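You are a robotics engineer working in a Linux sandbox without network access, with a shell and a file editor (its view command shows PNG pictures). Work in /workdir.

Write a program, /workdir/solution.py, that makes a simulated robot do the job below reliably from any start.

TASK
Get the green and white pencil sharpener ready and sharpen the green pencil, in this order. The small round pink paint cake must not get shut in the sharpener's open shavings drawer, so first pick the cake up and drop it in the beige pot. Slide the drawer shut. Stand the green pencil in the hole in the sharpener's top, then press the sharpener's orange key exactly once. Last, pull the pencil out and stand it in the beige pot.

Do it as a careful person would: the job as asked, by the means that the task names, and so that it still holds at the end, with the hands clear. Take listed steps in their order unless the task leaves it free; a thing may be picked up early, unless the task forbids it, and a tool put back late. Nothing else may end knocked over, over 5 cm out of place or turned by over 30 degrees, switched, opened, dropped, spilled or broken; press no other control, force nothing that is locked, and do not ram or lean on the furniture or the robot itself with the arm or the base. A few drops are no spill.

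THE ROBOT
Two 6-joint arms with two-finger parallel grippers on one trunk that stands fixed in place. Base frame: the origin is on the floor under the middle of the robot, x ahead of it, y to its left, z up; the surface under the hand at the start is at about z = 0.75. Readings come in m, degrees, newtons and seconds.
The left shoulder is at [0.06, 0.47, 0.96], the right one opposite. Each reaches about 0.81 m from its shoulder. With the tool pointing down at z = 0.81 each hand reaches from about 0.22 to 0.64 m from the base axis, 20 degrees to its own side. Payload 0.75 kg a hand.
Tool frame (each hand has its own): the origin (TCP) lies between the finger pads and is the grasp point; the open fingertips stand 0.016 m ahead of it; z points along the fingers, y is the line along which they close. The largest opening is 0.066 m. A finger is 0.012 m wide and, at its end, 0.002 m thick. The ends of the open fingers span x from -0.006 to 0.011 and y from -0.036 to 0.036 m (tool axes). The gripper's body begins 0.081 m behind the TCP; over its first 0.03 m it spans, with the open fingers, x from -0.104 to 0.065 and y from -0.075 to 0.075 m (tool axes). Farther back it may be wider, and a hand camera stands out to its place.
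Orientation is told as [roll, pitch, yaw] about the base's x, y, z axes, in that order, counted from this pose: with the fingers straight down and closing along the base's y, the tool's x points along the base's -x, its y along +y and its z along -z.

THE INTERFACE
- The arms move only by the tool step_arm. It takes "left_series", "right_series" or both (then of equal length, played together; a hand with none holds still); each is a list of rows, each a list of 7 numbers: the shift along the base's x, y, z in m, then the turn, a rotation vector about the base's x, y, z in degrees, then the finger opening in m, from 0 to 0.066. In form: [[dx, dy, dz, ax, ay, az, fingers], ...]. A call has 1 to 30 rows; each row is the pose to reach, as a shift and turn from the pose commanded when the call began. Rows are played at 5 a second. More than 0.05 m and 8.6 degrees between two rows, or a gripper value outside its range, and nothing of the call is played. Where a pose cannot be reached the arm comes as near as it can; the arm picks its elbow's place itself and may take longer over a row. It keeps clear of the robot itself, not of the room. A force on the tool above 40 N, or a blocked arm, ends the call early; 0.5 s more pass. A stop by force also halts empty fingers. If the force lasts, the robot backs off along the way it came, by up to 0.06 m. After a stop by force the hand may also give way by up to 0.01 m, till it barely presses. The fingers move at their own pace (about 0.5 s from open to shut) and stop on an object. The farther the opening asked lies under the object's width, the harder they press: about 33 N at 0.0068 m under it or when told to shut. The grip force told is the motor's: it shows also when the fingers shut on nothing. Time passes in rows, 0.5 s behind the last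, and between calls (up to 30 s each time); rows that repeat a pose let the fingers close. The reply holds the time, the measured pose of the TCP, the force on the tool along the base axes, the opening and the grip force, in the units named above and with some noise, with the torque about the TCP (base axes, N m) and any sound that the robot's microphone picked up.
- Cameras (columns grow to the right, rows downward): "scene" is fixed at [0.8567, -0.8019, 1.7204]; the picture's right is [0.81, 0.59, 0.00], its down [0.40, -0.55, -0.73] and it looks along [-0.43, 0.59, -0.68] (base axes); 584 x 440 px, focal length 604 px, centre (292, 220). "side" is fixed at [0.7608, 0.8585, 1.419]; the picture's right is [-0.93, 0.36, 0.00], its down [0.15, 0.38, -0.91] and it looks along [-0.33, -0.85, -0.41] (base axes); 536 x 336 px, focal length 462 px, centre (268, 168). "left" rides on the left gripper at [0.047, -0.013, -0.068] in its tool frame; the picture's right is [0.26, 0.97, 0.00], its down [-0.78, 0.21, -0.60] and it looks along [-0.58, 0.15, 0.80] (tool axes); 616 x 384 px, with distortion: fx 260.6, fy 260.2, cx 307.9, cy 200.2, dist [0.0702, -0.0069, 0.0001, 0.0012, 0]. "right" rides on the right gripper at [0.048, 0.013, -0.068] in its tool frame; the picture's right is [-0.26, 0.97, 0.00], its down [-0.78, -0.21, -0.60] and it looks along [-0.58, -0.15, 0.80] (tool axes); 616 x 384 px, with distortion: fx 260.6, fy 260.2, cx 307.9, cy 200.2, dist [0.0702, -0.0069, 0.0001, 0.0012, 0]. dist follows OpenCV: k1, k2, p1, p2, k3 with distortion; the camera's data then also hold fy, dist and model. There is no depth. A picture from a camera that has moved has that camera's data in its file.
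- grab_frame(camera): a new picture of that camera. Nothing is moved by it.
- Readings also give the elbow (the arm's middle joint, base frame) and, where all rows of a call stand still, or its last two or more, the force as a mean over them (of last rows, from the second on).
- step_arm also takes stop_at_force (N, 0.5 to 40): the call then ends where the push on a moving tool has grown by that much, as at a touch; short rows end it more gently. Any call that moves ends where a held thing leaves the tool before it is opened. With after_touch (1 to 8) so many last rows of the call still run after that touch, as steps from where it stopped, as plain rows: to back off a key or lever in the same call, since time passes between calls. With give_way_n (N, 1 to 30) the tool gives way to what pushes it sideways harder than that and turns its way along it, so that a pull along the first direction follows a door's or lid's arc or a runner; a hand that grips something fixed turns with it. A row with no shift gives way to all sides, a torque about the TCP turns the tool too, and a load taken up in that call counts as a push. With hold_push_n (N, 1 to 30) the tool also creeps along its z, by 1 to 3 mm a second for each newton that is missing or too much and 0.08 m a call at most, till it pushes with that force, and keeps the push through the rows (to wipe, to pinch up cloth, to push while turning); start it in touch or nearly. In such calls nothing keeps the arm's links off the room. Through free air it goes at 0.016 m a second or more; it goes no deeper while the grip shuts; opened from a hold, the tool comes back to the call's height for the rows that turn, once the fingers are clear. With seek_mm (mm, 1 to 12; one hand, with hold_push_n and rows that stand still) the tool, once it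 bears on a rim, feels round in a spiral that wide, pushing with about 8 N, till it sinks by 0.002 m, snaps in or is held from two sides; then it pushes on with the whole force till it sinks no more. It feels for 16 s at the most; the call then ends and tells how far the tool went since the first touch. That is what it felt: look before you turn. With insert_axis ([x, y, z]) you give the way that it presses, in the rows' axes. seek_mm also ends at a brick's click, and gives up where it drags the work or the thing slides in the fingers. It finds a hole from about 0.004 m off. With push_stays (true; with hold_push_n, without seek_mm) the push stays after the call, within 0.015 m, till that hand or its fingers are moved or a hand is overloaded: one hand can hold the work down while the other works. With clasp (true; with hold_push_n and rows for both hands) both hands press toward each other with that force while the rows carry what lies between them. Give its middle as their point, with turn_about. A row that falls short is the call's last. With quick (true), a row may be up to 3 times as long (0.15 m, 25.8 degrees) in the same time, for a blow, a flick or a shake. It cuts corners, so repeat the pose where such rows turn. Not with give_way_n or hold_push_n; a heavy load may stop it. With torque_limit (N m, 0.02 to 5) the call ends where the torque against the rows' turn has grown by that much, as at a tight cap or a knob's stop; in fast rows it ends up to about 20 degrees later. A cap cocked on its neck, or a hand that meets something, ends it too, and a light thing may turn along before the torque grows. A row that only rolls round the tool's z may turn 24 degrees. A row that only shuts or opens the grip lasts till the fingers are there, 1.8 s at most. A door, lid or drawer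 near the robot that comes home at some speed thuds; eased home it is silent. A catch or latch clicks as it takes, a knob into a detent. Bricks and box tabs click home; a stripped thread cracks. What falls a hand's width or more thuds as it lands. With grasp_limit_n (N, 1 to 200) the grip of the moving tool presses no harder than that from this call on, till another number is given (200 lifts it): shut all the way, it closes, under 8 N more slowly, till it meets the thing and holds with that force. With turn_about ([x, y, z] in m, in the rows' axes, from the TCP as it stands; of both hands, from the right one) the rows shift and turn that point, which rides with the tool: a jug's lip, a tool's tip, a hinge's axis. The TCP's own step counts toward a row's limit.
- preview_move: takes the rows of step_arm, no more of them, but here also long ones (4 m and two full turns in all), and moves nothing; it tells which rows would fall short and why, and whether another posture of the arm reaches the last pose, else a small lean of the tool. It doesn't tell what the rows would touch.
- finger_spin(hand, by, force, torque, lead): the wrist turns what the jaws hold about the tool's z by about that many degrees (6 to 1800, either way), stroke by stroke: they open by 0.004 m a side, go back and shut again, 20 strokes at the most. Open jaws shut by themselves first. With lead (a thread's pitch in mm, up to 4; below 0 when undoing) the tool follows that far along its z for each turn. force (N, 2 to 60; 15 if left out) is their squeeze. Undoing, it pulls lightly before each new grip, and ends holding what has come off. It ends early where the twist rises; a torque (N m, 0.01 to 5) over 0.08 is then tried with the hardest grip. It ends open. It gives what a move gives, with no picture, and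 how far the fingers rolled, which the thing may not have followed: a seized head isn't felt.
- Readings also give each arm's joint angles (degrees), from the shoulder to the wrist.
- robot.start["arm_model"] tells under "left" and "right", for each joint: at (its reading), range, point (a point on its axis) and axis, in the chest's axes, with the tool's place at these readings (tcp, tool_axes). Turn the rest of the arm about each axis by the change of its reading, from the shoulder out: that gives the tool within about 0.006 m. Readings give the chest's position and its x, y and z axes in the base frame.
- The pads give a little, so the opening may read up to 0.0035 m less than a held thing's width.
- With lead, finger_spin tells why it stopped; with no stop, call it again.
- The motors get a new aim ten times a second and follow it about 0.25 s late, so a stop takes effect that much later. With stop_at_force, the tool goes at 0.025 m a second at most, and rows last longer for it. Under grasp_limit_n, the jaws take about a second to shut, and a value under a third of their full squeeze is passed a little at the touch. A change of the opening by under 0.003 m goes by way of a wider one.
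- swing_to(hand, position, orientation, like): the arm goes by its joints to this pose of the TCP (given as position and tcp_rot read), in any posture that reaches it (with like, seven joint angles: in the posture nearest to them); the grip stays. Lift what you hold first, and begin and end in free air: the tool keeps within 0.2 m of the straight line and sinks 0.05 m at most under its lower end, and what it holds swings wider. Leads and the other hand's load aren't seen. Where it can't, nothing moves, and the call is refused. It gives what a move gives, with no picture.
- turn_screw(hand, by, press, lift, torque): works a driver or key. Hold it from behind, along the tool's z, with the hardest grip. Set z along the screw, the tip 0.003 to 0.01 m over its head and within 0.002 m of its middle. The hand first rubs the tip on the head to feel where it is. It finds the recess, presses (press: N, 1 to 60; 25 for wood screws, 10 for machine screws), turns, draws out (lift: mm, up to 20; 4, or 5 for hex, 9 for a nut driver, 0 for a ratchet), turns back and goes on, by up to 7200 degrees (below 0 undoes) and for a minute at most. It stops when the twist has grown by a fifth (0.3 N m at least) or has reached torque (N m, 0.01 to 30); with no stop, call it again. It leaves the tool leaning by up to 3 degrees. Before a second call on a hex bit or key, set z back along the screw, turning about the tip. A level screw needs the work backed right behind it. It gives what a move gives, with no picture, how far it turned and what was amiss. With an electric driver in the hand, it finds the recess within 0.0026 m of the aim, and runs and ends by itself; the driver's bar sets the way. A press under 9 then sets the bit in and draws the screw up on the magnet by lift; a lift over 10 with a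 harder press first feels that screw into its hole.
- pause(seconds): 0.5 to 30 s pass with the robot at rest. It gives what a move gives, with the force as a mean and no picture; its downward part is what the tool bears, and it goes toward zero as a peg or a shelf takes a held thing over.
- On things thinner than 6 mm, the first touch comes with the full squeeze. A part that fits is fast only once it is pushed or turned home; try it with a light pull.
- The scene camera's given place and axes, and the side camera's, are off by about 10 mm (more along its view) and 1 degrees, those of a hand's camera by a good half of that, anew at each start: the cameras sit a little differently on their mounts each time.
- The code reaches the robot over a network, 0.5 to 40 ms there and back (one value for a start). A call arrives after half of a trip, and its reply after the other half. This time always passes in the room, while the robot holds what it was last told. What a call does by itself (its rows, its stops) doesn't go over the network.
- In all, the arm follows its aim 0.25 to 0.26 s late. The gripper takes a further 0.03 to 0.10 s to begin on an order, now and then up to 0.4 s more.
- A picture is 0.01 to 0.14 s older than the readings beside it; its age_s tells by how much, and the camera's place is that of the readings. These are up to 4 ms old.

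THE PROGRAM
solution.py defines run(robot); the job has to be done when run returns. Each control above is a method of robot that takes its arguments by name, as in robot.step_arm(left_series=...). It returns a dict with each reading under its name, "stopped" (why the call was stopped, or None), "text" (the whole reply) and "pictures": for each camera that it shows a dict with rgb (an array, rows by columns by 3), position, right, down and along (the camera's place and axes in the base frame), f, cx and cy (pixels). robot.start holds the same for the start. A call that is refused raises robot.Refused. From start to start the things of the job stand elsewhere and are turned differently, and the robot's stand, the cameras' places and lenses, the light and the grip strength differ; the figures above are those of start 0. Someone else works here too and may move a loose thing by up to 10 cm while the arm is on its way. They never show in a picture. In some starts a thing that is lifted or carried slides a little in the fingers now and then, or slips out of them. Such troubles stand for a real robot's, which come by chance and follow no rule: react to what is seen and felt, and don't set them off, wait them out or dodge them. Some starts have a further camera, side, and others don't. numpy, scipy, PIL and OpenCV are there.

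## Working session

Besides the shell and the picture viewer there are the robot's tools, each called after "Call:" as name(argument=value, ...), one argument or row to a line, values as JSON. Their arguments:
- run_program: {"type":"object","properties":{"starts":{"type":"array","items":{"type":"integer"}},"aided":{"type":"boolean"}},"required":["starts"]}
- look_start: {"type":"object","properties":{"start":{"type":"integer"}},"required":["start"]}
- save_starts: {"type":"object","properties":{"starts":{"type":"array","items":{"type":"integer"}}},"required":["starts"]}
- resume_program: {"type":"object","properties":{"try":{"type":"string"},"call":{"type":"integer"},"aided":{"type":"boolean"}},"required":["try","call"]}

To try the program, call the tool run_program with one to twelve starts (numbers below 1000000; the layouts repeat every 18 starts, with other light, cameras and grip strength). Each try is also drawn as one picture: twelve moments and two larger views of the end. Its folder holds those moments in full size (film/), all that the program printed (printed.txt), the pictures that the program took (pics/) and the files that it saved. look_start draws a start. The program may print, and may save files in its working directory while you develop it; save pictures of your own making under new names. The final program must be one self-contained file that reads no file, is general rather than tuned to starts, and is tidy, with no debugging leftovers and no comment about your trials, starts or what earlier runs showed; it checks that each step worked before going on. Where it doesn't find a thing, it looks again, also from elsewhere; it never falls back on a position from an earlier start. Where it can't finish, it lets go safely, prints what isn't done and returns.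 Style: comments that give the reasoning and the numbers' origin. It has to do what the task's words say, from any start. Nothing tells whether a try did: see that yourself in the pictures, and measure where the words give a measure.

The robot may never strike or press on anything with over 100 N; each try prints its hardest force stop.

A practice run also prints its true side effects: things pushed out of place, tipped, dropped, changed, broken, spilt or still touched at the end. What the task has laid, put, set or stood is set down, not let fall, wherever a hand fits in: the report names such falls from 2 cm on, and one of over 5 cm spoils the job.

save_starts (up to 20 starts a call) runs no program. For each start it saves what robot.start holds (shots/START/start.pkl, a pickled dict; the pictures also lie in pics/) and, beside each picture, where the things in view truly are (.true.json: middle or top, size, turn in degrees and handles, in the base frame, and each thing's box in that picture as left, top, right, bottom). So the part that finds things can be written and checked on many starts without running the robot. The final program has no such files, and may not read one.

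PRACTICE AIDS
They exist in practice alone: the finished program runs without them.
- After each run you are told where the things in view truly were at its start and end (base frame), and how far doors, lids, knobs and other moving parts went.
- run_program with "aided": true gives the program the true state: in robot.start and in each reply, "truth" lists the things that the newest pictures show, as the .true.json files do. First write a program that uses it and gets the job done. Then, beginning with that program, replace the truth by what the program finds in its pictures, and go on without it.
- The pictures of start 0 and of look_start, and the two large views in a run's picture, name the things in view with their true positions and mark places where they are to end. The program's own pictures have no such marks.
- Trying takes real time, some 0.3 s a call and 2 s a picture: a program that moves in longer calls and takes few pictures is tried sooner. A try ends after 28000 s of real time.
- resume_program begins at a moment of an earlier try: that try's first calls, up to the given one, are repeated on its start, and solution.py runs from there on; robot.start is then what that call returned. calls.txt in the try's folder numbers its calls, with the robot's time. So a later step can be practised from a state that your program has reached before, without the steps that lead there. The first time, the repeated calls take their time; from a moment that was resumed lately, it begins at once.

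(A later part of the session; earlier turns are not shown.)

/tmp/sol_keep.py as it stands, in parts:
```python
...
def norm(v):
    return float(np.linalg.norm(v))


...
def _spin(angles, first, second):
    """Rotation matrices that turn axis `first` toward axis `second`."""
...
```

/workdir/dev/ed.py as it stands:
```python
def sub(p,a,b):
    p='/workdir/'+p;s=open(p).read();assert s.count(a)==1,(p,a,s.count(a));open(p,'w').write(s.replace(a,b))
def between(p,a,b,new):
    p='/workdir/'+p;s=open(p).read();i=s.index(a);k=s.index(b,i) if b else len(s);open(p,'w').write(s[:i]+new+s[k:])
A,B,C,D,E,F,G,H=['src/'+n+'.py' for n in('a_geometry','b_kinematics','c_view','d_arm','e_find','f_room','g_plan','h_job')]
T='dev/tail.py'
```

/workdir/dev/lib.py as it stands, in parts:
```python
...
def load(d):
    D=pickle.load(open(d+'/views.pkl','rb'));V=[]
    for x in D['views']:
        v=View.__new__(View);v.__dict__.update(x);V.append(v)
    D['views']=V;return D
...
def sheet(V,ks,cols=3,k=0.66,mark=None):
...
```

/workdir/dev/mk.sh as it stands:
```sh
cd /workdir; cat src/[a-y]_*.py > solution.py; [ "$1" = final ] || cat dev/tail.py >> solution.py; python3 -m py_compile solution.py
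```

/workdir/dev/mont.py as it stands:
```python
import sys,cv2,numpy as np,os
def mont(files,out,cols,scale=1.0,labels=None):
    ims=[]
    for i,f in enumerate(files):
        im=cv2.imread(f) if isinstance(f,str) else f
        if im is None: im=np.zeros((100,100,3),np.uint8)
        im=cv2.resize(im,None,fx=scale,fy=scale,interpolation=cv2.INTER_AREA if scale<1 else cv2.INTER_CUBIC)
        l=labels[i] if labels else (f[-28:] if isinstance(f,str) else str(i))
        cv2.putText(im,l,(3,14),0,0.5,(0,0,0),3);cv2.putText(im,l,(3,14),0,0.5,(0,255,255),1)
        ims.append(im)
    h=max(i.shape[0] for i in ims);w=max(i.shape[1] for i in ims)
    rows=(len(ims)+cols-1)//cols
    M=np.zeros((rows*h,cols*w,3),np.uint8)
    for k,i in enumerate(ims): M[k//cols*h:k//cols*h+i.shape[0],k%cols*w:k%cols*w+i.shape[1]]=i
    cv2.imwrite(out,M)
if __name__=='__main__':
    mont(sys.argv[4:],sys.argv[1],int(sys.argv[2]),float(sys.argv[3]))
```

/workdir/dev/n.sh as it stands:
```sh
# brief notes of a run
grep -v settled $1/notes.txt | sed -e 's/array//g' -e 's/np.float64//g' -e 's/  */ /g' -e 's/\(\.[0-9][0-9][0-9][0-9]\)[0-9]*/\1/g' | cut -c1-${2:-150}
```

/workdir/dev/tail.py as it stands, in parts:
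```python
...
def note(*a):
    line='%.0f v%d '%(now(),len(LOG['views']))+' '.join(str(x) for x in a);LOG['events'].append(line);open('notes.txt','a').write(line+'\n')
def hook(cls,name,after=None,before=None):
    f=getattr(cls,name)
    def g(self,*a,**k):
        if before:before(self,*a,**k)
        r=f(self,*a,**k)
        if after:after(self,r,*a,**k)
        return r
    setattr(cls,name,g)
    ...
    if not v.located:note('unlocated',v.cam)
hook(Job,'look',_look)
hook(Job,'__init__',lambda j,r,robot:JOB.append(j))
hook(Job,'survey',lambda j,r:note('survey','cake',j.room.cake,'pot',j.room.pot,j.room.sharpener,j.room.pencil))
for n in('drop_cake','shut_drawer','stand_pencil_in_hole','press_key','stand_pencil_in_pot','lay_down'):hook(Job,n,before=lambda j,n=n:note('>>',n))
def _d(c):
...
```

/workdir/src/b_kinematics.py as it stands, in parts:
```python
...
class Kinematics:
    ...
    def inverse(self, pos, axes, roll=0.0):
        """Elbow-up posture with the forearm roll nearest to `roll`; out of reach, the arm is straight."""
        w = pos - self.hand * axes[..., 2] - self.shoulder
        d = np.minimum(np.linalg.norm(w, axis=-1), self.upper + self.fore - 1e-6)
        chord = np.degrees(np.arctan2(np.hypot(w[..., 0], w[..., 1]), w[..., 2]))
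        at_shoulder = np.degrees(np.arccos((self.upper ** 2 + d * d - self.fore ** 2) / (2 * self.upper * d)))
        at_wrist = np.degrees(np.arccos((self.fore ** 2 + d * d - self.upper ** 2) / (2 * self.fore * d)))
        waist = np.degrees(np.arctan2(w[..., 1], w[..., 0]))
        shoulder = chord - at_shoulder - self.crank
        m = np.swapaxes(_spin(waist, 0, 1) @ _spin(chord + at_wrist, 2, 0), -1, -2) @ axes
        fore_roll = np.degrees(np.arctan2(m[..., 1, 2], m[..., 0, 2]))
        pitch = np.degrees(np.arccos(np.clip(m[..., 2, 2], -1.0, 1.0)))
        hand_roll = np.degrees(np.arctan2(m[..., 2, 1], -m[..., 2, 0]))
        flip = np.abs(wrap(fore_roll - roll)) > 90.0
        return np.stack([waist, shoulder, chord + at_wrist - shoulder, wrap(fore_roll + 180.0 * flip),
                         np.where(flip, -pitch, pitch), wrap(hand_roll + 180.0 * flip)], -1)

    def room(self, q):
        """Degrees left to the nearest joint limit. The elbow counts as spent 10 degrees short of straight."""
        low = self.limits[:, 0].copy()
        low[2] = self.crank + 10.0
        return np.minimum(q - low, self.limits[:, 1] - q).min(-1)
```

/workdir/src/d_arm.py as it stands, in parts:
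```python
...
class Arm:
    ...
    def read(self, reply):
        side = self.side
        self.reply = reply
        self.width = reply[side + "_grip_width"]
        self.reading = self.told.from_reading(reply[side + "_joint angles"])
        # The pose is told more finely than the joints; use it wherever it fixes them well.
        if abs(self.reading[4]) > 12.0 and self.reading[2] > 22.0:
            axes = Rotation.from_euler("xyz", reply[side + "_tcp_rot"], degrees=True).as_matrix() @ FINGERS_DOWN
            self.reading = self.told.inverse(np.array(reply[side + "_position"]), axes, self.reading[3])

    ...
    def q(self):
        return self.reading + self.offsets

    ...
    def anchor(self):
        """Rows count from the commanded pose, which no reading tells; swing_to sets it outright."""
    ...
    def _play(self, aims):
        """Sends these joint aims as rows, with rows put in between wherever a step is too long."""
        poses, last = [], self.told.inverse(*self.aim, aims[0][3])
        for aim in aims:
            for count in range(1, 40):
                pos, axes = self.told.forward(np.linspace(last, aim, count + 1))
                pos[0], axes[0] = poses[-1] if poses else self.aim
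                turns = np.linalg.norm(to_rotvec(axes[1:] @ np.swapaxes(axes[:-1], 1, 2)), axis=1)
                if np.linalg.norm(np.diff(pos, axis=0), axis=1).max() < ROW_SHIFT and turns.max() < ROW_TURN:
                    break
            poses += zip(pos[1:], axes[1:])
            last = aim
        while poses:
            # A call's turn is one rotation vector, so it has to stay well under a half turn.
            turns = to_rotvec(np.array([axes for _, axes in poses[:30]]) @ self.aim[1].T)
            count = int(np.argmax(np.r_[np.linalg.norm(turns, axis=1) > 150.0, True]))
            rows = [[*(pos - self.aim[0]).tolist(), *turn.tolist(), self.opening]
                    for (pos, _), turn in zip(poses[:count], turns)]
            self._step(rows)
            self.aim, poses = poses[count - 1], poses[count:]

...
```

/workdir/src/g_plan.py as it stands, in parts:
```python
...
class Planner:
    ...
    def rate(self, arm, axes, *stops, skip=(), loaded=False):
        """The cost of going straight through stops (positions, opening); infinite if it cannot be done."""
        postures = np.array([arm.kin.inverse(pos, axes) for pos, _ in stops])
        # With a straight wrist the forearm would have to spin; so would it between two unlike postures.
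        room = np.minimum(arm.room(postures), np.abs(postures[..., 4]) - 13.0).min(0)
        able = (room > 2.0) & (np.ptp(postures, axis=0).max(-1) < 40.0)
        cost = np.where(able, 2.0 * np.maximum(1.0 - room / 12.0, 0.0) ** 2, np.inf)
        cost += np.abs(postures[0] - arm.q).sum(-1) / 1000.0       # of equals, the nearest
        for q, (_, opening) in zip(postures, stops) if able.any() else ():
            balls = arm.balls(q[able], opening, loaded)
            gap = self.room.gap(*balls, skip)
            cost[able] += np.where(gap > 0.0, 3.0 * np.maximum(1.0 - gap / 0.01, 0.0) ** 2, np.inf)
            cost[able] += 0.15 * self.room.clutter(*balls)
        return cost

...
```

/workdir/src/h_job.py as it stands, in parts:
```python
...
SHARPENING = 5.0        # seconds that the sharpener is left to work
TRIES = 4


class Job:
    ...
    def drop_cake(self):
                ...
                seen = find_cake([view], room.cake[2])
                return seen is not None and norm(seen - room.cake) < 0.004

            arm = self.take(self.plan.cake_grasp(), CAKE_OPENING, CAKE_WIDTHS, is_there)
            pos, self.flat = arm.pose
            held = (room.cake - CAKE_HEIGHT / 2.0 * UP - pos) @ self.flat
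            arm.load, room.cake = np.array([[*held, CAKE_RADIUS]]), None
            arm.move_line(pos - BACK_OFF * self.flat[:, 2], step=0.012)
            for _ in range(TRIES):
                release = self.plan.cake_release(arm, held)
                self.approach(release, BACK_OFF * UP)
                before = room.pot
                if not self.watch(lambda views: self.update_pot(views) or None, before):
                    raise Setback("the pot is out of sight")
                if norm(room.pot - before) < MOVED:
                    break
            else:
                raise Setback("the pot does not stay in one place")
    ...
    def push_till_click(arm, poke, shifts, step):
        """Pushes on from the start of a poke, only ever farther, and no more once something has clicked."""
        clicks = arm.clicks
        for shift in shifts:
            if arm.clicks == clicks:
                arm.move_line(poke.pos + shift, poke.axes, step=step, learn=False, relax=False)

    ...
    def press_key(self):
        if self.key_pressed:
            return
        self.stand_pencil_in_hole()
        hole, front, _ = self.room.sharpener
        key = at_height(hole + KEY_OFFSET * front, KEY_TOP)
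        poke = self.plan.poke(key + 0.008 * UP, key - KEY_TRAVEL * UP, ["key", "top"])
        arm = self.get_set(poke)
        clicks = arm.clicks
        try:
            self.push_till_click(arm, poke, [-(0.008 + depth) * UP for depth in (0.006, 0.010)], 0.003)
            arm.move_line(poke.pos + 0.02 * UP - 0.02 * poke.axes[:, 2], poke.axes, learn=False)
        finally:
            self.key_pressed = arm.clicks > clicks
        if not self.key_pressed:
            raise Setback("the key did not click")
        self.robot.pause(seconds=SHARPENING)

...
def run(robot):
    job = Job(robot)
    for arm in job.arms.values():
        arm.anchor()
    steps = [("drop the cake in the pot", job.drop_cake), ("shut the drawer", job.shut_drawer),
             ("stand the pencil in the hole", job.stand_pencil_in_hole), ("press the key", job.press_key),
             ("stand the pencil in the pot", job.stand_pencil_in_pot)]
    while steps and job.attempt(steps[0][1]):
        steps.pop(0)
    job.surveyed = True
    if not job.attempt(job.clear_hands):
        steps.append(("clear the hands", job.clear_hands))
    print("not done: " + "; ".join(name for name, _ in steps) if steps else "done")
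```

```bash
cd /workdir && python3 - <<'E'
exec(open('/workdir/dev/ed.py').read())
sub(B,'''        d = np.minimum(np.linalg.norm(w, axis=-1), self.upper + self.fore - 1e-6)''','''        d = np.clip(np.linalg.norm(w, axis=-1), 0.05, self.upper + self.fore - 1e-6)''')
sub(B,'''The elbow counts as spent 10 degrees short of straight."""''','''The elbow counts as spent 14 degrees short of straight."""''')
sub(B,'low[2] = self.crank + 10.0','low[2] = self.crank + 14.0')
sub(G,'''        cost += np.abs(postures[0] - arm.q).sum(-1) / 1000.0       # of equals, the nearest
''','''        cost += np.abs(postures[0] - arm.q).sum(-1) / 1000.0       # of equals, the nearest
        # The straighter the elbow, the larger the force that the joints' friction feigns, up to a false stop.
        cost += (np.maximum(40.0 - postures[..., 2].min(0) + arm.kin.crank, 0.0) / 9.0) ** 2
''')
E
python3 dev/plan1.py 2>&1 | cut -c1-200
```

```text
0 r2.1 t37 b44 > r0.5 t0 b123 | dr r0.9 t25 b64 | pen r0.6 t0 b95 | ins r0.4 t90 b74 | key r1.6 t34 b44 | out r0.6 t90 b75 | pot r0.3 t64 b111
1 r2.4 t37 b37 > r0.5 t0 b116 | dr r0.9 t25 b64 | pen r0.6 t0 b93 | ins r0.2 t90 b77 | key r1.6 t34 b43 | out r0.6 t90 b75 | pot r0.2 t63 b103
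2 l3.9 t22 b43 > l3.3 t60 b37 | dr r0.9 t25 b64 | pen r1.0 t12 b42 | ins r0.3 t100 b73 | key r1.6 t34 b43 | out r0.6 t90 b75 | pot r0.2 t64 b92
3 r0.7 t0 b48 > r0.5 t0 b107 | dr r1.0 t25 b64 | pen r0.6 t0 b48 | ins r0.2 t90 b77 | key r1.6 t34 b43 | out r0.6 t90 b75 | pot r0.3 t64 b98
4 r0.8 t0 b51 > r0.5 t0 b83 | dr r1.3 t29 b61 | pen r0.6 t0 b63 | ins r0.3 t90 b67 | key r2.0 t40 b42 | out r0.7 t90 b65 | pot r0.3 t64 b76
5 r0.8 t7 b50 > r0.6 t0 b66 | dr l1.3 t29 b62 | pen l0.5 t0 b59 | ins l0.3 t90 b69 | key l1.9 t34 b36 | out l0.7 t90 b67 | pot l0.3 t64 b53
6 r0.7 t0 b40 > r0.5 t0 b107 | dr l1.3 t29 b62 | pen l0.5 t0 b57 | ins l0.3 t90 b69 | key l1.9 t34 b36 | out r0.7 t90 b51 | pot r0.2 t64 b93
7 r0.9 t15 b47 > r0.5 t0 b85 | dr l1.3 t29 b62 | pen l0.6 t10 b62 | ins l0.3 t100 b67 | key l1.9 t34 b36 | out r0.7 t90 b50 | pot r0.3 t63 b74
8 r0.8 t7 b47 > r0.5 t0 b88 | dr r0.9 t25 b64 | pen r0.6 t10 b88 | ins r0.3 t100 b75 | key r1.6 t34 b43 | out r0.6 t90 b75 | pot r0.3 t63 b78
9 r1.7 t29 b37 > r0.5 t0 b94 | dr l1.3 t29 b62 | pen l0.7 t10 b60 | ins l0.3 t100 b67 | key l1.9 t34 b36 | out r0.7 t90 b50 | pot r0.2 t64 b74
10 l1.6 t22 b40 > l0.9 t15 b62 | dr l1.3 t29 b62 | pen r0.6 t0 b54 | ins r0.3 t90 b55 | key l1.9 t34 b36 | out l0.7 t90 b67 | pot l0.4 t63 b63
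11 r0.7 t7 b39 > r0.5 t0 b97 | dr l1.3 t29 b62 | pen l0.6 t0 b51 | ins l0.3 t90 b69 | key l1.9 t34 b36 | out r0.7 t90 b51 | pot r0.1 t64 b79
12 r0.8 t7 b55 > r0.5 t0 b102 | dr r1.3 t29 b62 | pen r0.6 t0 b58 | ins r0.3 t90 b63 | key r2.1 t40 b37 | out r0.6 t90 b61 | pot r0.3 t63 b93
13 r0.8 t7 b47 > r0.5 t0 b89 | dr r1.3 t29 b60 | pen l1.0 t10 b41 | ins l0.3 t100 b55 | key r2.0 t40 b41 | out r0.7 t90 b65 | pot r0.3 t64 b78
14 r0.7 t0 b55 > r0.5 t0 b78 | dr r1.3 t29 b61 | pen l0.5 t0 b42 | ins l0.3 t90 b57 | key r2.0 t40 b42 | out r0.7 t90 b65 | pot r0.3 t63 b69
15 r1.5 t29 b46 > r0.5 t0 b105 | dr r1.3 t29 b61 | pen r0.5 t0 b59 | ins r0.3 t90 b67 | key r2.0 t40 b42 | out r0.6 t90 b65 | pot r0.3 t64 b90
16 r1.3 t22 b39 > r0.5 t0 b86 | dr r1.3 t29 b61 | pen r0.5 t0 b79 | ins r0.3 t90 b67 | key r2.0 t40 b42 | out r0.7 t90 b65 | pot r0.3 t64 b78
17 l2.0 t7 b51 > l1.7 t45 b45 | dr r1.3 t29 b61 | pen l0.6 t10 b41 | ins l0.3 t100 b55 | key r2.0 t40 b42 | out r0.6 t90 b65 | pot r0.3 t64 b99
```

```bash
cd /workdir && for d in runs/015_start36 runs/015_start37 runs/015_start38 runs/015_start40 runs/013_start12; do t=$(grep SOUND $d/notes.txt | tail -1 | cut -d' ' -f1); echo $d $t; awk -v t=$t '$1>=t-3 && $1<=t+2' $d/moves.txt | sed -e 's/  */ /g' | cut -c1-210; done; ls runs/015_start40
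```

```text
runs/015_start36 275
273 r n1 want [-0.1 0.27 0.02 0.54 -0.05 -0.58] err [ 0.06 -0.18 0.25 0.11 -0.14 -0.2 ] push [-0.19 1.45 0.28 -0.11 0.03 -0.12] F [2.4, 1.1, -2.1] w 0.0 []
275 r n5 want [-0.06 1.25 0.59 -0.79 -1.74 0.98] err [-0. -0.48 0.06 -0.09 0.2 0.05] push [-0.19 1.45 0.28 -0.16 0.03 0.16] F [-7.8, -5.9, 9.8] w 0.0 []
277 r n4 want [ 0.24 -5.65 1.19 1.39 4.62 -1.49] err [ 0.02 0.29 -0.16 -0.42 0.24 0.42] push [-0.02 -1.2 0.28 -0.11 -0. -0.12] F [-3.3, -4.5, -3.4] w 0.0 []
runs/015_start37 380
377 r n6 want [ 0.51 5.16 1.5 2.04 -6.28 -2.47] err [-0.04 -0.01 -0.51 -0.43 0.46 0.38] push [ 0.04 1.19 0.74 -0.05 -0.21 -0.02] F [-10.9, -7.1, -2.0] w 0.0 []
378 r n1 want [ 0.04 0.01 0.51 0.43 -0.46 -0.38] err [ 0.01 -0.07 0.01 -0.09 0.01 0.04] push [ 0.04 1.19 0.73 -0. -0.21 -0.05] F [-16.1, -9.9, -3.3] w 0.0 []
380 r n5 want [-0.01 0.95 1.09 0.79 -1.85 -1.05] err [-0.07 -0.35 -0.02 0.09 0.03 -0.17] push [-0.09 1.19 0.73 -0. -0.21 -0.05] F [12.3, 6.2, 13.3] w 0.0 []
382 r n4 want [-0.49 -4.95 -0.02 -1.51 5.15 2.09] err [-0.1 -0.13 0.1 -0.4 -0.16 0.17] push [-0.09 -1.33 -0.7 -0.67 0.24 0.62] F [16.0, 9.0, 3.1] w 0.0 []
runs/015_start38 412
410 r n6 want [-0.41 6.08 -0.01 -2.06 -6.03 2.71] err [-0.01 -0.14 0.34 -0.11 -0.27 -0.16] push [-0.17 1.28 -0.69 -0.68 0.25 0.06] F [10.3, 11.0, 0.6] w 0.0 []
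412 r n5 want [ 0.01 1.16 0.57 -0.96 -1.49 1.49] err [ 0.02 -0.23 -0.27 -0.68 0.63 -0.12] push [ 0.09 1.28 -0.25 -0.68 0.25 0.06] F [-6.3, -5.6, 7.4] w 0.0 []
414 r n4 want [ 0.51 -5.66 1.25 2.77 4.08 -2.33] err [-0.09 -0.1 0.33 -0.05 -0.29 0.17] push [ 0.09 -1.39 -0.25 -0.11 0.41 -0.15] F [10.7, 10.0, 1.3] w 0.0 []
runs/015_start40 288
285 r n1 want [ 0.03 -0.25 0.1 0.03 -0.26 0.08] err [ 0.17 0.18 -0. -0.11 0.02 -0. ] push [ 0.21 -1.5 0.2 -0.46 0.05 -0.05] F [1.8, 2.5, -2.7] w 0.0 []
286 r n1 want [-0.17 -0.18 0. 0.11 -0.02 0. ] err [-0.03 0.05 -0.01 -0.22 0.09 -0.11] push [-0.18 -1.53 0.2 -0.33 0.05 -0.05] F [4.9, 5.9, -0.1] w 0.0 []
288 r n5 want [ 0.03 0.75 1.19 -0.58 -1.91 1.23] err [-0.05 -0.35 -0.2 -0.61 0.53 -0.35] push [ 0.21 1.2 0.2 -0.64 0.05 -0.05] F [2.9, 3.0, 6.5] w 0.0 []
290 r n4 want [ 0.63 -5.49 1.75 1.85 3.63 -1.29] err [-0.03 -0.01 -0.12 0.47 0.13 -0.55] push [ 0.21 -1.53 0.2 -0.33 0.34 -0.03] F [8.0, 12.0, 0.4] w 0.0 []
runs/013_start12 325
322 r n4 want [-0.03 0.41 1.51 -0.17 -2.19 0.11] err [ 0.05 0.28 -1.01 0.08 0.69 -0.17] push [-0.13 1.51 -0.23 -0. -0.08 0.2 ] F [-3.3, -2.5, 6.2] w 0.0 [0.0, 0.0004]
323 r n2 want [-0.05 -0.14 1.32 -0.11 -1.13 0.22] err [-0.01 0.13 -1.14 0.06 0.48 0.14] push [-0.13 -1.19 -0.23 -0. -0.08 0.2 ] F [15.1, 12.2, -4.3] w 0.0 [0.0, -0.0]
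325 r n4 want [ 0.01 0.02 1.44 -0.09 -0.92 -0.09] err [ 0.04 0.05 -1.02 -0.13 0.45 0.11] push [ 0.13 1.51 -0.23 -0. -0.08 -0.05] F [-14.1, -9.9, 0.5] w 0.0 [0.0, 0.0026]
327 r n4 want [ 0.08 -5.93 1.88 0.36 4.57 -0.46] err [-0.03 0.23 0.21 -0.1 -0.26 0.15] push [ 0.13 -1.19 -0.23 -0.15 0.67 -0.05] F [22.2, 14.8, 2.6] w 0.0 [0.0, -0.0]
calls.txt
film
film.png
moves.txt
notes.txt
pics
printed.txt
solution.py
views.pkl
```

```bash
cd /workdir && python3 - <<'E'
exec(open('/workdir/dev/ed.py').read())
sub(H,'for depth in (0.006, 0.010)]','for depth in (0.008, 0.012)]')
sub(H,'''        clicks = arm.clicks
        try:
''','''        clicks = arm.clicks
        try:
            # The arm gives by about 2 N a millimetre, so this presses the key home with 10 to 20 N.
''')
sub(H,'''TRIES = 4
''','''TRIES = 4               # of a step, each from a fresh survey
ROUNDS = 7              # of looking and correcting, before a thing is put in its place
''')
sub(H,'''            for _ in range(TRIES):
                release''','''            for _ in range(ROUNDS):
                release''')
sub(H,'''        for _ in range(TRIES):
            put, (_''','''        for _ in range(ROUNDS):
            put, (_''')
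sub(H,'''    for arm in job.arms.values():
        arm.anchor()
    steps''','''    steps''')
sub(D,'''        poses, last = [], self.told''','''        if self.aim is None:
            self.anchor()
        poses, last = [], self.told''')
sub(D,'''        self.reply = reply
''','')
for p in (B,G):
    s=open(p).read().replace('_spin(','spins_of(');open(p,'w').write(s)
sub(T,"hook(Job,'look',_look)","hook(Job,'look',_look)\nhook(Arm,'read',before=lambda a,reply:setattr(a,'reply',reply))")
sub(T,"before=lambda j,n=n:note('>>',n)","before=lambda j,*a,n=n:note('>>',n)")
E
sed -i 's/spins_of(/turning(/g' src/b_* src/g_*; grep -n "turning" src/* | head -20; sh dev/mk.sh
```

```text
src/b_kinematics.py:6:def turning(angles, first, second):
src/b_kinematics.py:36:        waist = turning(q[..., 0], 0, 1)
src/b_kinematics.py:37:        elbow = self.shoulder + self.upper * (waist @ turning(q[..., 1] + self.crank, 2, 0))[..., 2]
src/b_kinematics.py:38:        fore = waist @ turning(q[..., 1] + q[..., 2], 2, 0)
src/b_kinematics.py:40:        axes = fore @ turning(q[..., 3], 0, 1) @ turning(q[..., 4], 2, 0) @ turning(q[..., 5], 0, 1)
src/b_kinematics.py:55:        m = np.swapaxes(turning(waist, 0, 1) @ turning(chord + at_wrist, 2, 0), -1, -2) @ axes
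src/g_plan.py:53:    axes = frame(target.along, level_side) @ turning(spins, 1, 2) @ frame(held.along, np.array([0.0, 1.0, 0.0])).T
src/g_plan.py:124:        axes = (turning(options[:, 0], 0, 1) @ turning(90.0 + options[:, 1], 2, 0) @ turning(options[:, 2], 0, 1)
src/g_plan.py:219:        axes = np.repeat(turning(np.arange(0.0, 360.0, 15.0), 0, 1) @ flat, len(spots), axis=0)
```

Call:
run_program(
  starts=[41],
)

```text
start 41: the program ran to its end; ended at 485 s after 232 calls; force stops 0; side effects: none; picture: runs/016_start41/film.png
truly, at the start (base frame, m): rose paint cake middle [0.462, -0.058, 0.756], turned -90.0 degrees; brush pot middle [0.245, -0.01, 0.8], turned 40.0 degrees; shavings drawer middle [0.54, 0.028, 0.772], slid to 0.054 (shut 0.0, open 0.055); coloured pencil middle [0.419, 0.095, 0.753], turned -146.0 degrees; sharpener hole top [0.614, 0.03, 0.823], turned -89.0 degrees; sharpener key middle [0.586, 0.029, 0.867], slid to -0.0 (shut 0.0, open 0.003); eraser middle [0.3, 0.1, 0.756], turned -90.0 degrees; electric pencil sharpener middle [0.614, 0.03, 0.808], turned -89.0 degrees; ink pad middle [0.449, -0.215, 0.756], turned -90.0 degrees; rubber stamp middle [0.45, -0.31, 0.789], turned -78.0 degrees; ink pad lid middle [0.521, -0.215, 0.753], turned to 180.0 degrees (shut 0.0, open 180.0); embosser lever middle [0.649, -0.09, 0.846], turned to -24.0 degrees (shut -24.0, open 1.0)
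truly, at the end (base frame, m): rose paint cake middle [0.244, -0.011, 0.762], turned -70.0 degrees; brush pot middle [0.245, -0.01, 0.8], turned 40.0 degrees; shavings drawer middle [0.594, 0.029, 0.772], slid to 0.0 (shut 0.0, open 0.055); coloured pencil middle [0.233, -0.018, 0.826], turned 41.0 degrees; sharpener hole top [0.614, 0.03, 0.823], turned -89.0 degrees; sharpener key middle [0.586, 0.029, 0.867], slid to -0.0 (shut 0.0, open 0.003); rubber stamp middle [0.45, -0.31, 0.789], turned -78.0 degrees; dryer switch middle [0.59, -0.4, 0.805], slid to 0.0 (shut 0.0, open 0.01); blank watercolour card middle [0.51, -0.503, 0.75], turned -83.0 degrees; craft dryer middle [0.555, -0.4, 0.776], turned 180.0 degrees; ink pad middle [0.449, -0.215, 0.756], turned -90.0 degrees
truly, parts that move: shavings drawer slides from 0 (shut) to 55 (open) mm: 54 at the start, -0 to 54 on the way, 0 at the end; sharpener key slides from 0 (shut) to 3 (open) mm: -0 at the start, -0 to 3 on the way, -0 at the end; ink pad lid turns from 0 (shut) to 180 (open) degrees: 180 at the start, 180 to 180 on the way, 180 at the end; embosser lever turns from -24 (shut) to 1 (open) degrees: -24 at the start, -24 to -24 on the way, -24 at the end; dryer switch slides from 0 (shut) to 10 (open) mm: 0 at the start, 0 to 0 on the way, 0 at the end
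done
```

Call:
run_program(
  starts=[42,44,45,47,49],
)

```text
start 42: the program ran to its end; ended at 432 s after 196 calls; force stops 0; side effects: none; picture: runs/017_start42/film.png
truly, at the start (base frame, m): rose paint cake middle [0.394, -0.01, 0.756], turned 64.0 degrees; brush pot middle [0.321, -0.244, 0.8], turned -52.0 degrees; shavings drawer middle [0.54, 0.028, 0.772], slid to 0.054 (shut 0.0, open 0.055); coloured pencil middle [0.398, 0.099, 0.753], turned 145.0 degrees; sharpener hole top [0.614, 0.03, 0.823], turned -89.0 degrees; sharpener key middle [0.586, 0.029, 0.867], slid to -0.0 (shut 0.0, open 0.003); eraser middle [0.3, 0.1, 0.756], turned -90.0 degrees; ink pad middle [0.449, -0.215, 0.756], turned -90.0 degrees; rubber stamp middle [0.45, -0.31, 0.789], turned -78.0 degrees; ink pad lid middle [0.521, -0.215, 0.753], turned to 180.0 degrees (shut 0.0, open 180.0); electric pencil sharpener middle [0.614, 0.03, 0.808], turned -89.0 degrees; embosser lever middle [0.649, -0.09, 0.846], turned to -24.0 degrees (shut -24.0, open 1.0); dryer switch middle [0.59, -0.4, 0.805], slid to 0.0 (shut 0.0, open 0.01); craft dryer middle [0.555, -0.4, 0.776], turned 180.0 degrees; card embosser middle [0.65, -0.09, 0.775], turned -90.0 degrees
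truly, at the end (base frame, m): rose paint cake middle [0.319, -0.244, 0.762], turned 54.0 degrees; brush pot middle [0.321, -0.244, 0.8], turned -52.0 degrees; shavings drawer middle [0.594, 0.029, 0.772], slid to 0.0 (shut 0.0, open 0.055); coloured pencil middle [0.334, -0.25, 0.826], turned 174.0 degrees; sharpener hole top [0.614, 0.03, 0.823], turned -89.0 degrees; sharpener key middle [0.586, 0.029, 0.867], slid to -0.0 (shut 0.0, open 0.003); rubber stamp middle [0.45, -0.31, 0.789], turned -78.0 degrees; dryer switch middle [0.59, -0.4, 0.805], slid to 0.0 (shut 0.0, open 0.01); blank watercolour card middle [0.51, -0.503, 0.75], turned -83.0 degrees; craft dryer middle [0.555, -0.4, 0.776], turned 180.0 degrees; ink pad middle [0.449, -0.215, 0.756], turned -90.0 degrees; blank watercolour card middle [0.498, -0.625, 0.75], turned -93.0 degrees
truly, parts that move: shavings drawer slides from 0 (shut) to 55 (open) mm: 54 at the start, -0 to 54 on the way, 0 at the end; sharpener key slides from 0 (shut) to 3 (open) mm: -0 at the start, -0 to 3 on the way, -0 at the end; ink pad lid turns from 0 (shut) to 180 (open) degrees: 180 at the start, 180 to 180 on the way, 180 at the end; embosser lever turns from -24 (shut) to 1 (open) degrees: -24 at the start, -24 to -24 on the way, -24 at the end; dryer switch slides from 0 (shut) to 10 (open) mm: 0 at the start, 0 to 0 on the way, 0 at the end
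done

start 44: the program ran to its end; ended at 392 s after 188 calls; force stops 0; side effects: none; picture: runs/017_start44/film.png
truly, at the start (base frame, m): rose paint cake middle [0.407, -0.004, 0.756], turned -52.0 degrees; brush pot middle [0.317, -0.134, 0.8], turned 64.0 degrees; shavings drawer middle [0.54, -0.072, 0.772], slid to 0.054 (shut 0.0, open 0.055); coloured pencil middle [0.423, -0.223, 0.753], turned -175.0 degrees; sharpener hole top [0.614, -0.07, 0.823], turned -89.0 degrees; sharpener key middle [0.586, -0.071, 0.867], slid to -0.0 (shut 0.0, open 0.003); ink pad middle [0.449, -0.315, 0.756], turned -90.0 degrees; embosser lever middle [0.649, -0.19, 0.846], turned to -24.0 degrees (shut -24.0, open 1.0); ink pad lid middle [0.521, -0.315, 0.753], turned to 180.0 degrees (shut 0.0, open 180.0); rubber stamp middle [0.45, -0.41, 0.789], turned -78.0 degrees; eraser middle [0.3, 0.0, 0.756], turned -90.0 degrees; electric pencil sharpener middle [0.614, -0.07, 0.808], turned -89.0 degrees; card embosser middle [0.65, -0.19, 0.775], turned -90.0 degrees; dryer switch middle [0.59, -0.5, 0.805], slid to 0.0 (shut 0.0, open 0.01); craft dryer middle [0.555, -0.5, 0.776], turned 180.0 degrees
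truly, at the end (base frame, m): rose paint cake middle [0.314, -0.134, 0.762], turned -51.0 degrees; brush pot middle [0.317, -0.134, 0.8], turned 64.0 degrees; shavings drawer middle [0.594, -0.071, 0.772], slid to 0.0 (shut 0.0, open 0.055); coloured pencil middle [0.303, -0.134, 0.826], turned 1.0 degrees; sharpener hole top [0.614, -0.07, 0.823], turned -89.0 degrees; sharpener key middle [0.586, -0.071, 0.867], slid to -0.0 (shut 0.0, open 0.003); rubber stamp middle [0.45, -0.41, 0.789], turned -78.0 degrees; ink pad middle [0.449, -0.315, 0.756], turned -90.0 degrees; dryer switch middle [0.59, -0.5, 0.805], slid to 0.0 (shut 0.0, open 0.01); ink pad lid middle [0.521, -0.315, 0.753], turned to 180.0 degrees (shut 0.0, open 180.0); craft dryer middle [0.555, -0.5, 0.776], turned 180.0 degrees; blank watercolour card middle [0.51, -0.603, 0.75], turned -83.0 degrees
truly, parts that move: shavings drawer slides from 0 (shut) to 55 (open) mm: 54 at the start, -0 to 54 on the way, 0 at the end; sharpener key slides from 0 (shut) to 3 (open) mm: -0 at the start, -0 to 3 on the way, -0 at the end; embosser lever turns from -24 (shut) to 1 (open) degrees: -24 at the start, -24 to -24 on the way, -24 at the end; ink pad lid turns from 0 (shut) to 180 (open) degrees: 180 at the start, 180 to 180 on the way, 180 at the end; dryer switch slides from 0 (shut) to 10 (open) mm: 0 at the start, 0 to 0 on the way, 0 at the end
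done

start 45: the program ran to its end; ended at 449 s after 205 calls; force stops 0; side effects: none; picture: runs/017_start45/film.png
truly, at the start (base frame, m): rose paint cake middle [0.434, 0.096, 0.756], turned 110.0 degrees; brush pot middle [0.336, -0.183, 0.8], turned -81.0 degrees; shavings drawer middle [0.54, 0.028, 0.772], slid to 0.054 (shut 0.0, open 0.055); coloured pencil middle [0.316, 0.018, 0.753], turned 6.0 degrees; sharpener hole top [0.614, 0.03, 0.823], turned -89.0 degrees; sharpener key middle [0.586, 0.029, 0.867], slid to -0.0 (shut 0.0, open 0.003); eraser middle [0.3, 0.1, 0.756], turned -90.0 degrees; ink pad middle [0.449, -0.215, 0.756], turned -90.0 degrees; rubber stamp middle [0.45, -0.31, 0.789], turned -78.0 degrees; ink pad lid middle [0.521, -0.215, 0.753], turned to 180.0 degrees (shut 0.0, open 180.0); embosser lever middle [0.649, -0.09, 0.846], turned to -24.0 degrees (shut -24.0, open 1.0); electric pencil sharpener middle [0.614, 0.03, 0.808], turned -89.0 degrees; card embosser middle [0.65, -0.09, 0.775], turned -90.0 degrees
truly, at the end (base frame, m): rose paint cake middle [0.336, -0.188, 0.762], turned 111.0 degrees; brush pot middle [0.336, -0.183, 0.8], turned -81.0 degrees; shavings drawer middle [0.594, 0.029, 0.772], slid to 0.0 (shut 0.0, open 0.055); coloured pencil middle [0.347, -0.191, 0.826], turned 135.0 degrees; sharpener hole top [0.614, 0.03, 0.823], turned -89.0 degrees; sharpener key middle [0.586, 0.029, 0.867], slid to -0.0 (shut 0.0, open 0.003); rubber stamp middle [0.45, -0.31, 0.789], turned -78.0 degrees; dryer switch middle [0.59, -0.4, 0.805], slid to 0.0 (shut 0.0, open 0.01); blank watercolour card middle [0.51, -0.503, 0.75], turned -83.0 degrees; craft dryer middle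 [0.555, -0.4, 0.776], turned 180.0 degrees; ink pad middle [0.449, -0.215, 0.756], turned -90.0 degrees
truly, parts that move: shavings drawer slides from 0 (shut) to 55 (open) mm: 54 at the start, -0 to 54 on the way, 0 at the end; sharpener key slides from 0 (shut) to 3 (open) mm: -0 at the start, -0 to 3 on the way, -0 at the end; ink pad lid turns from 0 (shut) to 180 (open) degrees: 180 at the start, 180 to 180 on the way, 180 at the end; embosser lever turns from -24 (shut) to 1 (open) degrees: -24 at the start, -24 to -24 on the way, -24 at the end; dryer switch slides from 0 (shut) to 10 (open) mm: 0 at the start, 0 to 0 on the way, 0 at the end
done

start 47: the program ran to its end; ended at 443 s after 204 calls; force stops 0; side effects: none; picture: runs/017_start47/film.png
truly, at the start (base frame, m): rose paint cake middle [0.467, -0.033, 0.756], turned 157.0 degrees; brush pot middle [0.316, -0.183, 0.8], turned 176.0 degrees; shavings drawer middle [0.54, 0.028, 0.772], slid to 0.054 (shut 0.0, open 0.055); coloured pencil middle [0.408, 0.041, 0.753], turned 26.0 degrees; sharpener hole top [0.614, 0.03, 0.823], turned -89.0 degrees; sharpener key middle [0.586, 0.029, 0.867], slid to -0.0 (shut 0.0, open 0.003); eraser middle [0.3, 0.1, 0.756], turned -90.0 degrees; electric pencil sharpener middle [0.614, 0.03, 0.808], turned -89.0 degrees; ink pad middle [0.449, -0.215, 0.756], turned -90.0 degrees; rubber stamp middle [0.45, -0.31, 0.789], turned -78.0 degrees; ink pad lid middle [0.521, -0.215, 0.753], turned to 180.0 degrees (shut 0.0, open 180.0); embosser lever middle [0.649, -0.09, 0.846], turned to -24.0 degrees (shut -24.0, open 1.0)
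truly, at the end (base frame, m): rose paint cake middle [0.317, -0.178, 0.762], turned 168.0 degrees; brush pot middle [0.316, -0.183, 0.8], turned 176.0 degrees; shavings drawer middle [0.594, 0.029, 0.772], slid to 0.0 (shut 0.0, open 0.055); coloured pencil middle [0.314, -0.169, 0.826], turned -87.0 degrees; sharpener hole top [0.614, 0.03, 0.823], turned -89.0 degrees; sharpener key middle [0.586, 0.029, 0.867], slid to -0.0 (shut 0.0, open 0.003); rubber stamp middle [0.45, -0.31, 0.789], turned -78.0 degrees; dryer switch middle [0.59, -0.4, 0.805], slid to 0.0 (shut 0.0, open 0.01); blank watercolour card middle [0.51, -0.503, 0.75], turned -83.0 degrees; craft dryer middle [0.555, -0.4, 0.776], turned 180.0 degrees; ink pad middle [0.449, -0.215, 0.756], turned -90.0 degrees; blank watercolour card middle [0.498, -0.625, 0.75], turned -93.0 degrees
truly, parts that move: shavings drawer slides from 0 (shut) to 55 (open) mm: 54 at the start, 0 to 54 on the way, 0 at the end; sharpener key slides from 0 (shut) to 3 (open) mm: -0 at the start, -0 to 3 on the way, -0 at the end; ink pad lid turns from 0 (shut) to 180 (open) degrees: 180 at the start, 180 to 180 on the way, 180 at the end; embosser lever turns from -24 (shut) to 1 (open) degrees: -24 at the start, -24 to -24 on the way, -24 at the end; dryer switch slides from 0 (shut) to 10 (open) mm: 0 at the start, 0 to 0 on the way, 0 at the end
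done

start 49: the program ran to its end; ended at 638 s after 283 calls; force stops 1, the hardest at 40 N; side effects: none; picture: runs/017_start49/film.png
truly, at the start (base frame, m): rose paint cake middle [0.47, -0.056, 0.756], turned -167.0 degrees; brush pot middle [0.259, -0.101, 0.8], turned 26.0 degrees; shavings drawer middle [0.54, -0.021, 0.772], slid to 0.0541 (shut 0.0, open 0.055); coloured pencil middle [0.441, 0.023, 0.753], turned 147.0 degrees; sharpener hole top [0.613, -0.02, 0.823], turned -89.0 degrees; sharpener key middle [0.585, -0.02, 0.867], slid to -0.0 (shut 0.0, open 0.003); eraser middle [0.3, 0.05, 0.756], turned -90.0 degrees; ink pad middle [0.449, -0.265, 0.756], turned -90.0 degrees; rubber stamp middle [0.45, -0.36, 0.789], turned -78.0 degrees; ink pad lid middle [0.521, -0.265, 0.753], turned to 180.0 degrees (shut 0.0, open 180.0); embosser lever middle [0.649, -0.14, 0.846], turned to -24.0 degrees (shut -24.0, open 1.0); electric pencil sharpener middle [0.613, -0.02, 0.808], turned -89.0 degrees; card embosser middle [0.65, -0.14, 0.775], turned -90.0 degrees
truly, at the end (base frame, m): rose paint cake middle [0.254, -0.104, 0.762], turned -157.0 degrees; brush pot middle [0.259, -0.101, 0.8], turned 26.0 degrees; shavings drawer middle [0.594, -0.02, 0.772], slid to 0.0 (shut 0.0, open 0.055); coloured pencil middle [0.246, -0.105, 0.826], turned 5.0 degrees; sharpener hole top [0.613, -0.02, 0.823], turned -89.0 degrees; sharpener key middle [0.585, -0.02, 0.867], slid to -0.0 (shut 0.0, open 0.003); rubber stamp middle [0.45, -0.36, 0.789], turned -78.0 degrees; ink pad middle [0.449, -0.265, 0.756], turned -90.0 degrees; dryer switch middle [0.59, -0.45, 0.805], slid to 0.0 (shut 0.0, open 0.01); craft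 dryer middle [0.555, -0.45, 0.776], turned 180.0 degrees; blank watercolour card middle [0.51, -0.553, 0.75], turned -83.0 degrees; ink pad lid middle [0.521, -0.265, 0.753], turned to 180.0 degrees (shut 0.0, open 180.0)
truly, parts that move: shavings drawer slides from 0 (shut) to 55 (open) mm: 54.1 at the start, -0 to 54.1 on the way, 0 at the end; sharpener key slides from 0 (shut) to 3 (open) mm: -0 at the start, -0 to 2 on the way, -0 at the end; ink pad lid turns from 0 (shut) to 180 (open) degrees: 180 at the start, 180 to 180 on the way, 180 at the end; embosser lever turns from -24 (shut) to 1 (open) degrees: -24 at the start, -24 to -24 on the way, -24 at the end; dryer switch slides from 0 (shut) to 10 (open) mm: 0 at the start, 0 to 0 on the way, 0 at the end
setback: stopped in row 9 (left hand): the force on the tool passed its limit at 40 N (the readings are from after the stop) (hand on the other arm); the commanded pose is now the measured one
done
```

```bash
cd /workdir && sh dev/n.sh runs/017_start49 190 | sed -n 1,60p; t=$(grep SOUND runs/017_start49/notes.txt | tail -1 | cut -d' ' -f1); awk -v t=$t '$1>=t-5 && $1<=t+2' runs/017_start49/moves.txt | sed -e 's/  */ /g' | cut -c1-210
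```

```text
87 v12 survey cake [ 0.4726 -0.0525 0.7608] pot [ 0.2614 -0.0964 0.85 ] Sharpener(hole=([ 0.6146, -0.0162, 0.866 ]), front=([-0.9999, -0.015 , 0. ]), drawer=(0.0545)) Pencil(tip=([0.3748, 0.
87 v12 >> drop_cake
97 v12 approach ('r c1.7 t14 h9', ([ 0.4696, -0.053 , 0.7678]))
118 v13 took [-0.2 -0.9 -0.9] w 40.2
120 v13 approach ('r c0.6 t0 h-160', ([ 0.2615, -0.0973, 0.8626]))
125 v14 pot True [ 0.2614 -0.0964 0.85 ]
136 v15 >> shut_drawer
137 v15 approach ('r c1.3 t29 h19', ([ 0.4691, -0.0161, 0.7801]))
159 v17 SOUND {'heard': 'click'}
172 v19 sharpener Sharpener(hole=([ 0.6156, -0.0151, 0.866 ]), front=([-0.9988, -0.0494, 0. ]), drawer=(2.7755e-17))
172 v19 >> stand_pencil_in_hole
174 v19 approach ('r c2.0 t17 h20', ([0.4681, 0.0076, 0.7658]))
190 v20 took [0.2 1.1 4.2] w 6.0
190 v20 held [113.5 -2.3 -3.1] [-0.9853 0.0028 0.1708] tip [0.3748 0.071 0.7535] hole [ 0.6156 -0.0151 0.866 ]
192 v20 approach ('r c0.5 t99 h37', ([ 0.6014, -0.0234, 0.9353]))
210 v23 held [114.4 3.3 -1.3] [-0.9866 -0.02 0.1617] tip [ 0.6137 -0.0095 0.9099] hole [ 0.6154 -0.0149 0.866 ]
210 v23 approach ('r c0.1 t99 h22', ([ 0.5999, -0.0225, 0.9361]))
232 v26 held [116.5 0.8 -3.4] [-0.9845 0.0019 0.1751] tip [ 0.6147 -0.019 0.8746] hole [ 0.6147 -0.0144 0.866 ]
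246 v29 held [116.4 0. -2.5] [-0.9839 -0.0062 0.1786] tip [ 0.6153 -0.0152 0.8787] hole [ 0.6148 -0.0146 0.866 ]
274 v32 standing Pencil(tip=([ 0.6158, -0.0154, 0.8247]), along=([-0.0316, 0.0192, 0.9993]))
274 v32 >> press_key
274 v32 >> stand_pencil_in_hole
276 v32 approach ('r c2.0 t40 h40', ([ 0.5825, -0.0196, 0.8961]))
295 v34 SOUND {'heard': 'click'}
297 v34 >> stand_pencil_in_pot
317 v37 standing Pencil(tip=([ 0.6163, -0.0165, 0.8266]), along=([-0.0149, -0.044 , 0.9989]))
319 v37 approach ('l c0.5 t89 h-18', ([ 0.6086, -0.0203, 0.9565]))
347 v38 took [-0.6 -0.2 -2.7] w 6.1
347 v38 held [-127.3 -1.3 7. ] [ 1. 0.0061 -0.0033] tip [ 0.6163 -0.0165 0.8266] hole [ 0.6148 -0.0146 0.866 ]
350 v38 approach ('l c0.2 t63 h-135', ([ 0.244 , -0.1131, 0.8748]))
370 v41 pot True [ 0.2614 -0.0964 0.85 ]
370 v41 held [-133.3 2.1 7.4] [ 0.9999 -0.0061 -0.0084] tip [ 0.2415 -0.1119 0.8997] hole [ 0.6148 -0.0146 0.866 ]
370 v41 approach ('l c0.1 t66 h-147', ([ 0.2342, -0.0943, 0.8801]))
397 v44 pot True [ 0.2614 -0.0964 0.85 ]
411 v45 pot True [ 0.2614 -0.0964 0.85 ]
411 v45 held [-129.3 1.6 27.4] [ 0.987 0.0056 -0.1609] tip [ 0.2173 -0.1061 0.8678] hole [ 0.6148 -0.0146 0.866 ]
414 v45 SETBACK stopped in row 9 (left hand): the force on the tool passed its limit at 40 N (the readings are from after the stop) (hand on the other arm); the commanded pose is now the mea
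428 v45 >> lay_down
430 v45 approach ('l c0.2 t9 h15', ([ 0.3671, -0.0039, 0.7688]))
521 v57 survey cake None pot [ 0.2621 -0.0964 0.85 ] Sharpener(hole=([ 0.615 , -0.0162, 0.866 ]), front=([-0.9999, -0.0151, 0. ]), drawer=(0.0010)) Pencil(tip=([0.4875, 0.0325, 0.7539]), alo
521 v57 >> stand_pencil_in_pot
532 v57 approach ('r c1.0 t10 h13', ([0.3735, 0.0051, 0.765 ]))
548 v58 took [1. 0.7 3.5] w 6.8
548 v58 held [-111.5 -0.7 35.4] [ 0.9837 0.0021 -0.1797] tip [0.4875 0.0325 0.7539] hole [ 0.615 -0.0162 0.866 ]
550 v58 approach ('r c0.1 t53 h-170', ([ 0.2503, -0.094 , 0.8684]))
576 v61 pot True [ 0.2621 -0.0964 0.85 ]
576 v61 held [-114.6 -0.9 35.2] [ 0.9838 0.0064 -0.1794] tip [ 0.2372 -0.0955 0.9035] hole [ 0.615 -0.0162 0.866 ]
592 v64 pot True [ 0.2621 -0.0964 0.85 ]
592 v64 held [-112.8 -0.1 34.8] [ 0.9837 0.0049 -0.1798] tip [ 0.2321 -0.0953 0.8711] hole [ 0.615 -0.0162 0.866 ]
621 v67 standing Pencil(tip=([ 0.2975, -0.0971, 0.7573]), along=([-0.5732, -0.0501, 0.8179]))
638 v67 right [ 0.09 0.33 -0.4 -0.98 1.94 -2.5 ] [ 6.5 5.4 -0.1] [ 2. -1.3 7.2 -0.5 0.4 0.1] 28
638 v67 left [-1.6 -0.09 0.03 6.02 0.73 0.74] [ 3. -5.1 -3.4] [ 1.8 3.4 -1.1 -0.2 0.3 0.2] 23
293 r n6 want [ 0.04 5.98 -0.27 -0.13 -6.02 0.15] err [ 0.04 0.23 -0.44 -0.38 0.34 0.24] push [ 0.14 0.99 -0.02 -0.28 -0.46 0.01] F [-0.6, -0.8, -1.3] w 0.1 []
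295 r n6 want [-0.04 0.82 1.6 0.33 -2.55 -0.18] err [-0.04 -0.39 -0.31 0.81 -0.04 -0.37] push [-0.27 0.99 0.33 0.6 -0.46 -0.2 ] F [1.9, 3.1, 6.5] w 0.1 []
297 r n4 want [ 0.07 -5.87 1.97 -0.73 4.64 0.28] err [0.04 0.16 0.39 0.05 0.25 0.02] push [ 0.14 -1.04 0.33 -0.28 0.28 0.01] F [-4.8, -2.4, -2.8] w 0.1 []
```

```bash
cd /workdir && awk '$1>=345 && $1<=432' runs/017_start49/moves.txt | sed -e 's/  */ /g' -e 's/push [^F]*//' | cut -c1-170; python3 - <<'E'
exec(open('/workdir/dev/lib.py').read())
D=load('runs/017_start49');V=D['views']
for k in range(38,46):print(k,V[k].cam,V[k].located,round(V[k].t),V[k].q['left'].round(0),V[k].q['right'].round(0))
sheet(V,[38,39,41,42,44,43],cols=3,k=0.66)
E
```

```text
346 l n1 want [ 0.05 -0.35 -0.1 0.15 0.13 -0.01] err [-0.03 0.12 0.16 -0.21 0.04 -0.16] F [7.5, -6.2, -2.3] w 22.3 []
350 l n8 want [-0.24 -4.99 -1.88 -8.08 3.34 9.99] err [ 0.06 0.24 0.12 0.11 0.16 -0.34] F [6.7, -7.2, -1.9] w 6.0 []
357 l n29 want [-11.45 -3.11 -14.09 0.59 110.13 23.02] err [ 0.08 -0.02 -0.13 0.42 0.14 -0.08] F [5.3, -8.3, 0.4] w 6.0 []
364 r n22 want [-3.41 39.97 19.05 68.02 -0.46 23.42] err [-0.08 -0.01 -0.26 -0.46 -0.28 0.02] F [2.3, 0.1, -1.0] w 65.9 []
370 r n13 want [-32.4 -43.68 39.1 -1.47 -1.64 -36.79] err [ 0.12 -0.44 -0.09 -0.25 -0.6 0.01] F [1.6, 3.4, 0.7] w 65.9 []
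376 r n19 want [ 35.68 4.69 -58. -65.93 3.22 13.27] err [0.04 0.57 0.1 0.04 0.2 0.21] F [-1.3, 0.3, -3.7] w 65.9 []
378 l n7 want [ 1.74 -5.92 19.07 -5.65 7.16 33.43] err [-0.05 -0.19 0.47 0.45 -0.23 0.07] F [-5.8, 7.0, -5.2] w 6.0 []
385 r n20 want [ 4.35 17.59 37.19 74.9 -25.08 32.2 ] err [ 0.12 -0.02 -0.26 -0.01 -0.49 -0.05] F [4.3, 2.6, -0.3] w 65.9 []
397 r n52 want [ 122.87 -0.8 7.77 -144.38 17.23 -36.6 ] err [-15.95 17.36 -37.84 27.49 10.03 6.99] F [2.2, -3.2, -0.8] w 65.9 []
411 r n44 want [-103.47 21.68 -40.67 94.4 18.94 41.54] err [ 2.75 -21.72 42.96 28.31 -37.77 13.51] F [-8.1, -1.3, -1.2] w 65.9 []
426 r n40 want [ -31.62 -19.35 -30.98 -135.09 61.45 -50.39] err [ 1.06 1.55 -2.83 -0.66 2.36 0.89] F [6.4, 1.1, 4.3] w 66.3 []
430 l n3 want [-0. -0.98 -2.13 0.31 1.19 -2.89] err [-0.1 0.05 -0.77 0.56 1.13 0.96] F [2.7, -2.7, -2.3] w 6.0 []
38 right True 364 [-61.  47.  44. -62.  75. -97.] [  9.  18. 123.  68.  96.  36.]
39 right True 370 [-61.  47.  44. -62.  75. -97.] [-24. -26. 162.  66.  94.  -1.]
40 scene True 370 [-61.  47.  44. -62.  75. -97.] [-24. -26. 162.  66.  94.  -1.]
41 right True 385 [-60.  41.  63. -67.  82. -63.] [ 16.  -3. 141.  75.  71.  44.]
42 right True 397 [-60.  41.  63. -67.  82. -63.] [123.  14. 111. -42.  99.  15.]
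43 scene True 397 [-60.  41.  63. -67.  82. -63.] [123.  14. 111. -42.  99.  15.]
44 right True 411 [-60.  41.  63. -67.  82. -63.] [ 23.  14. 113.  81.  80.  70.]
45 scene True 450 [-12. -22. 103.   1.  99. -11.] [ 13. -20. 101.  -1.  99.  13.]
```

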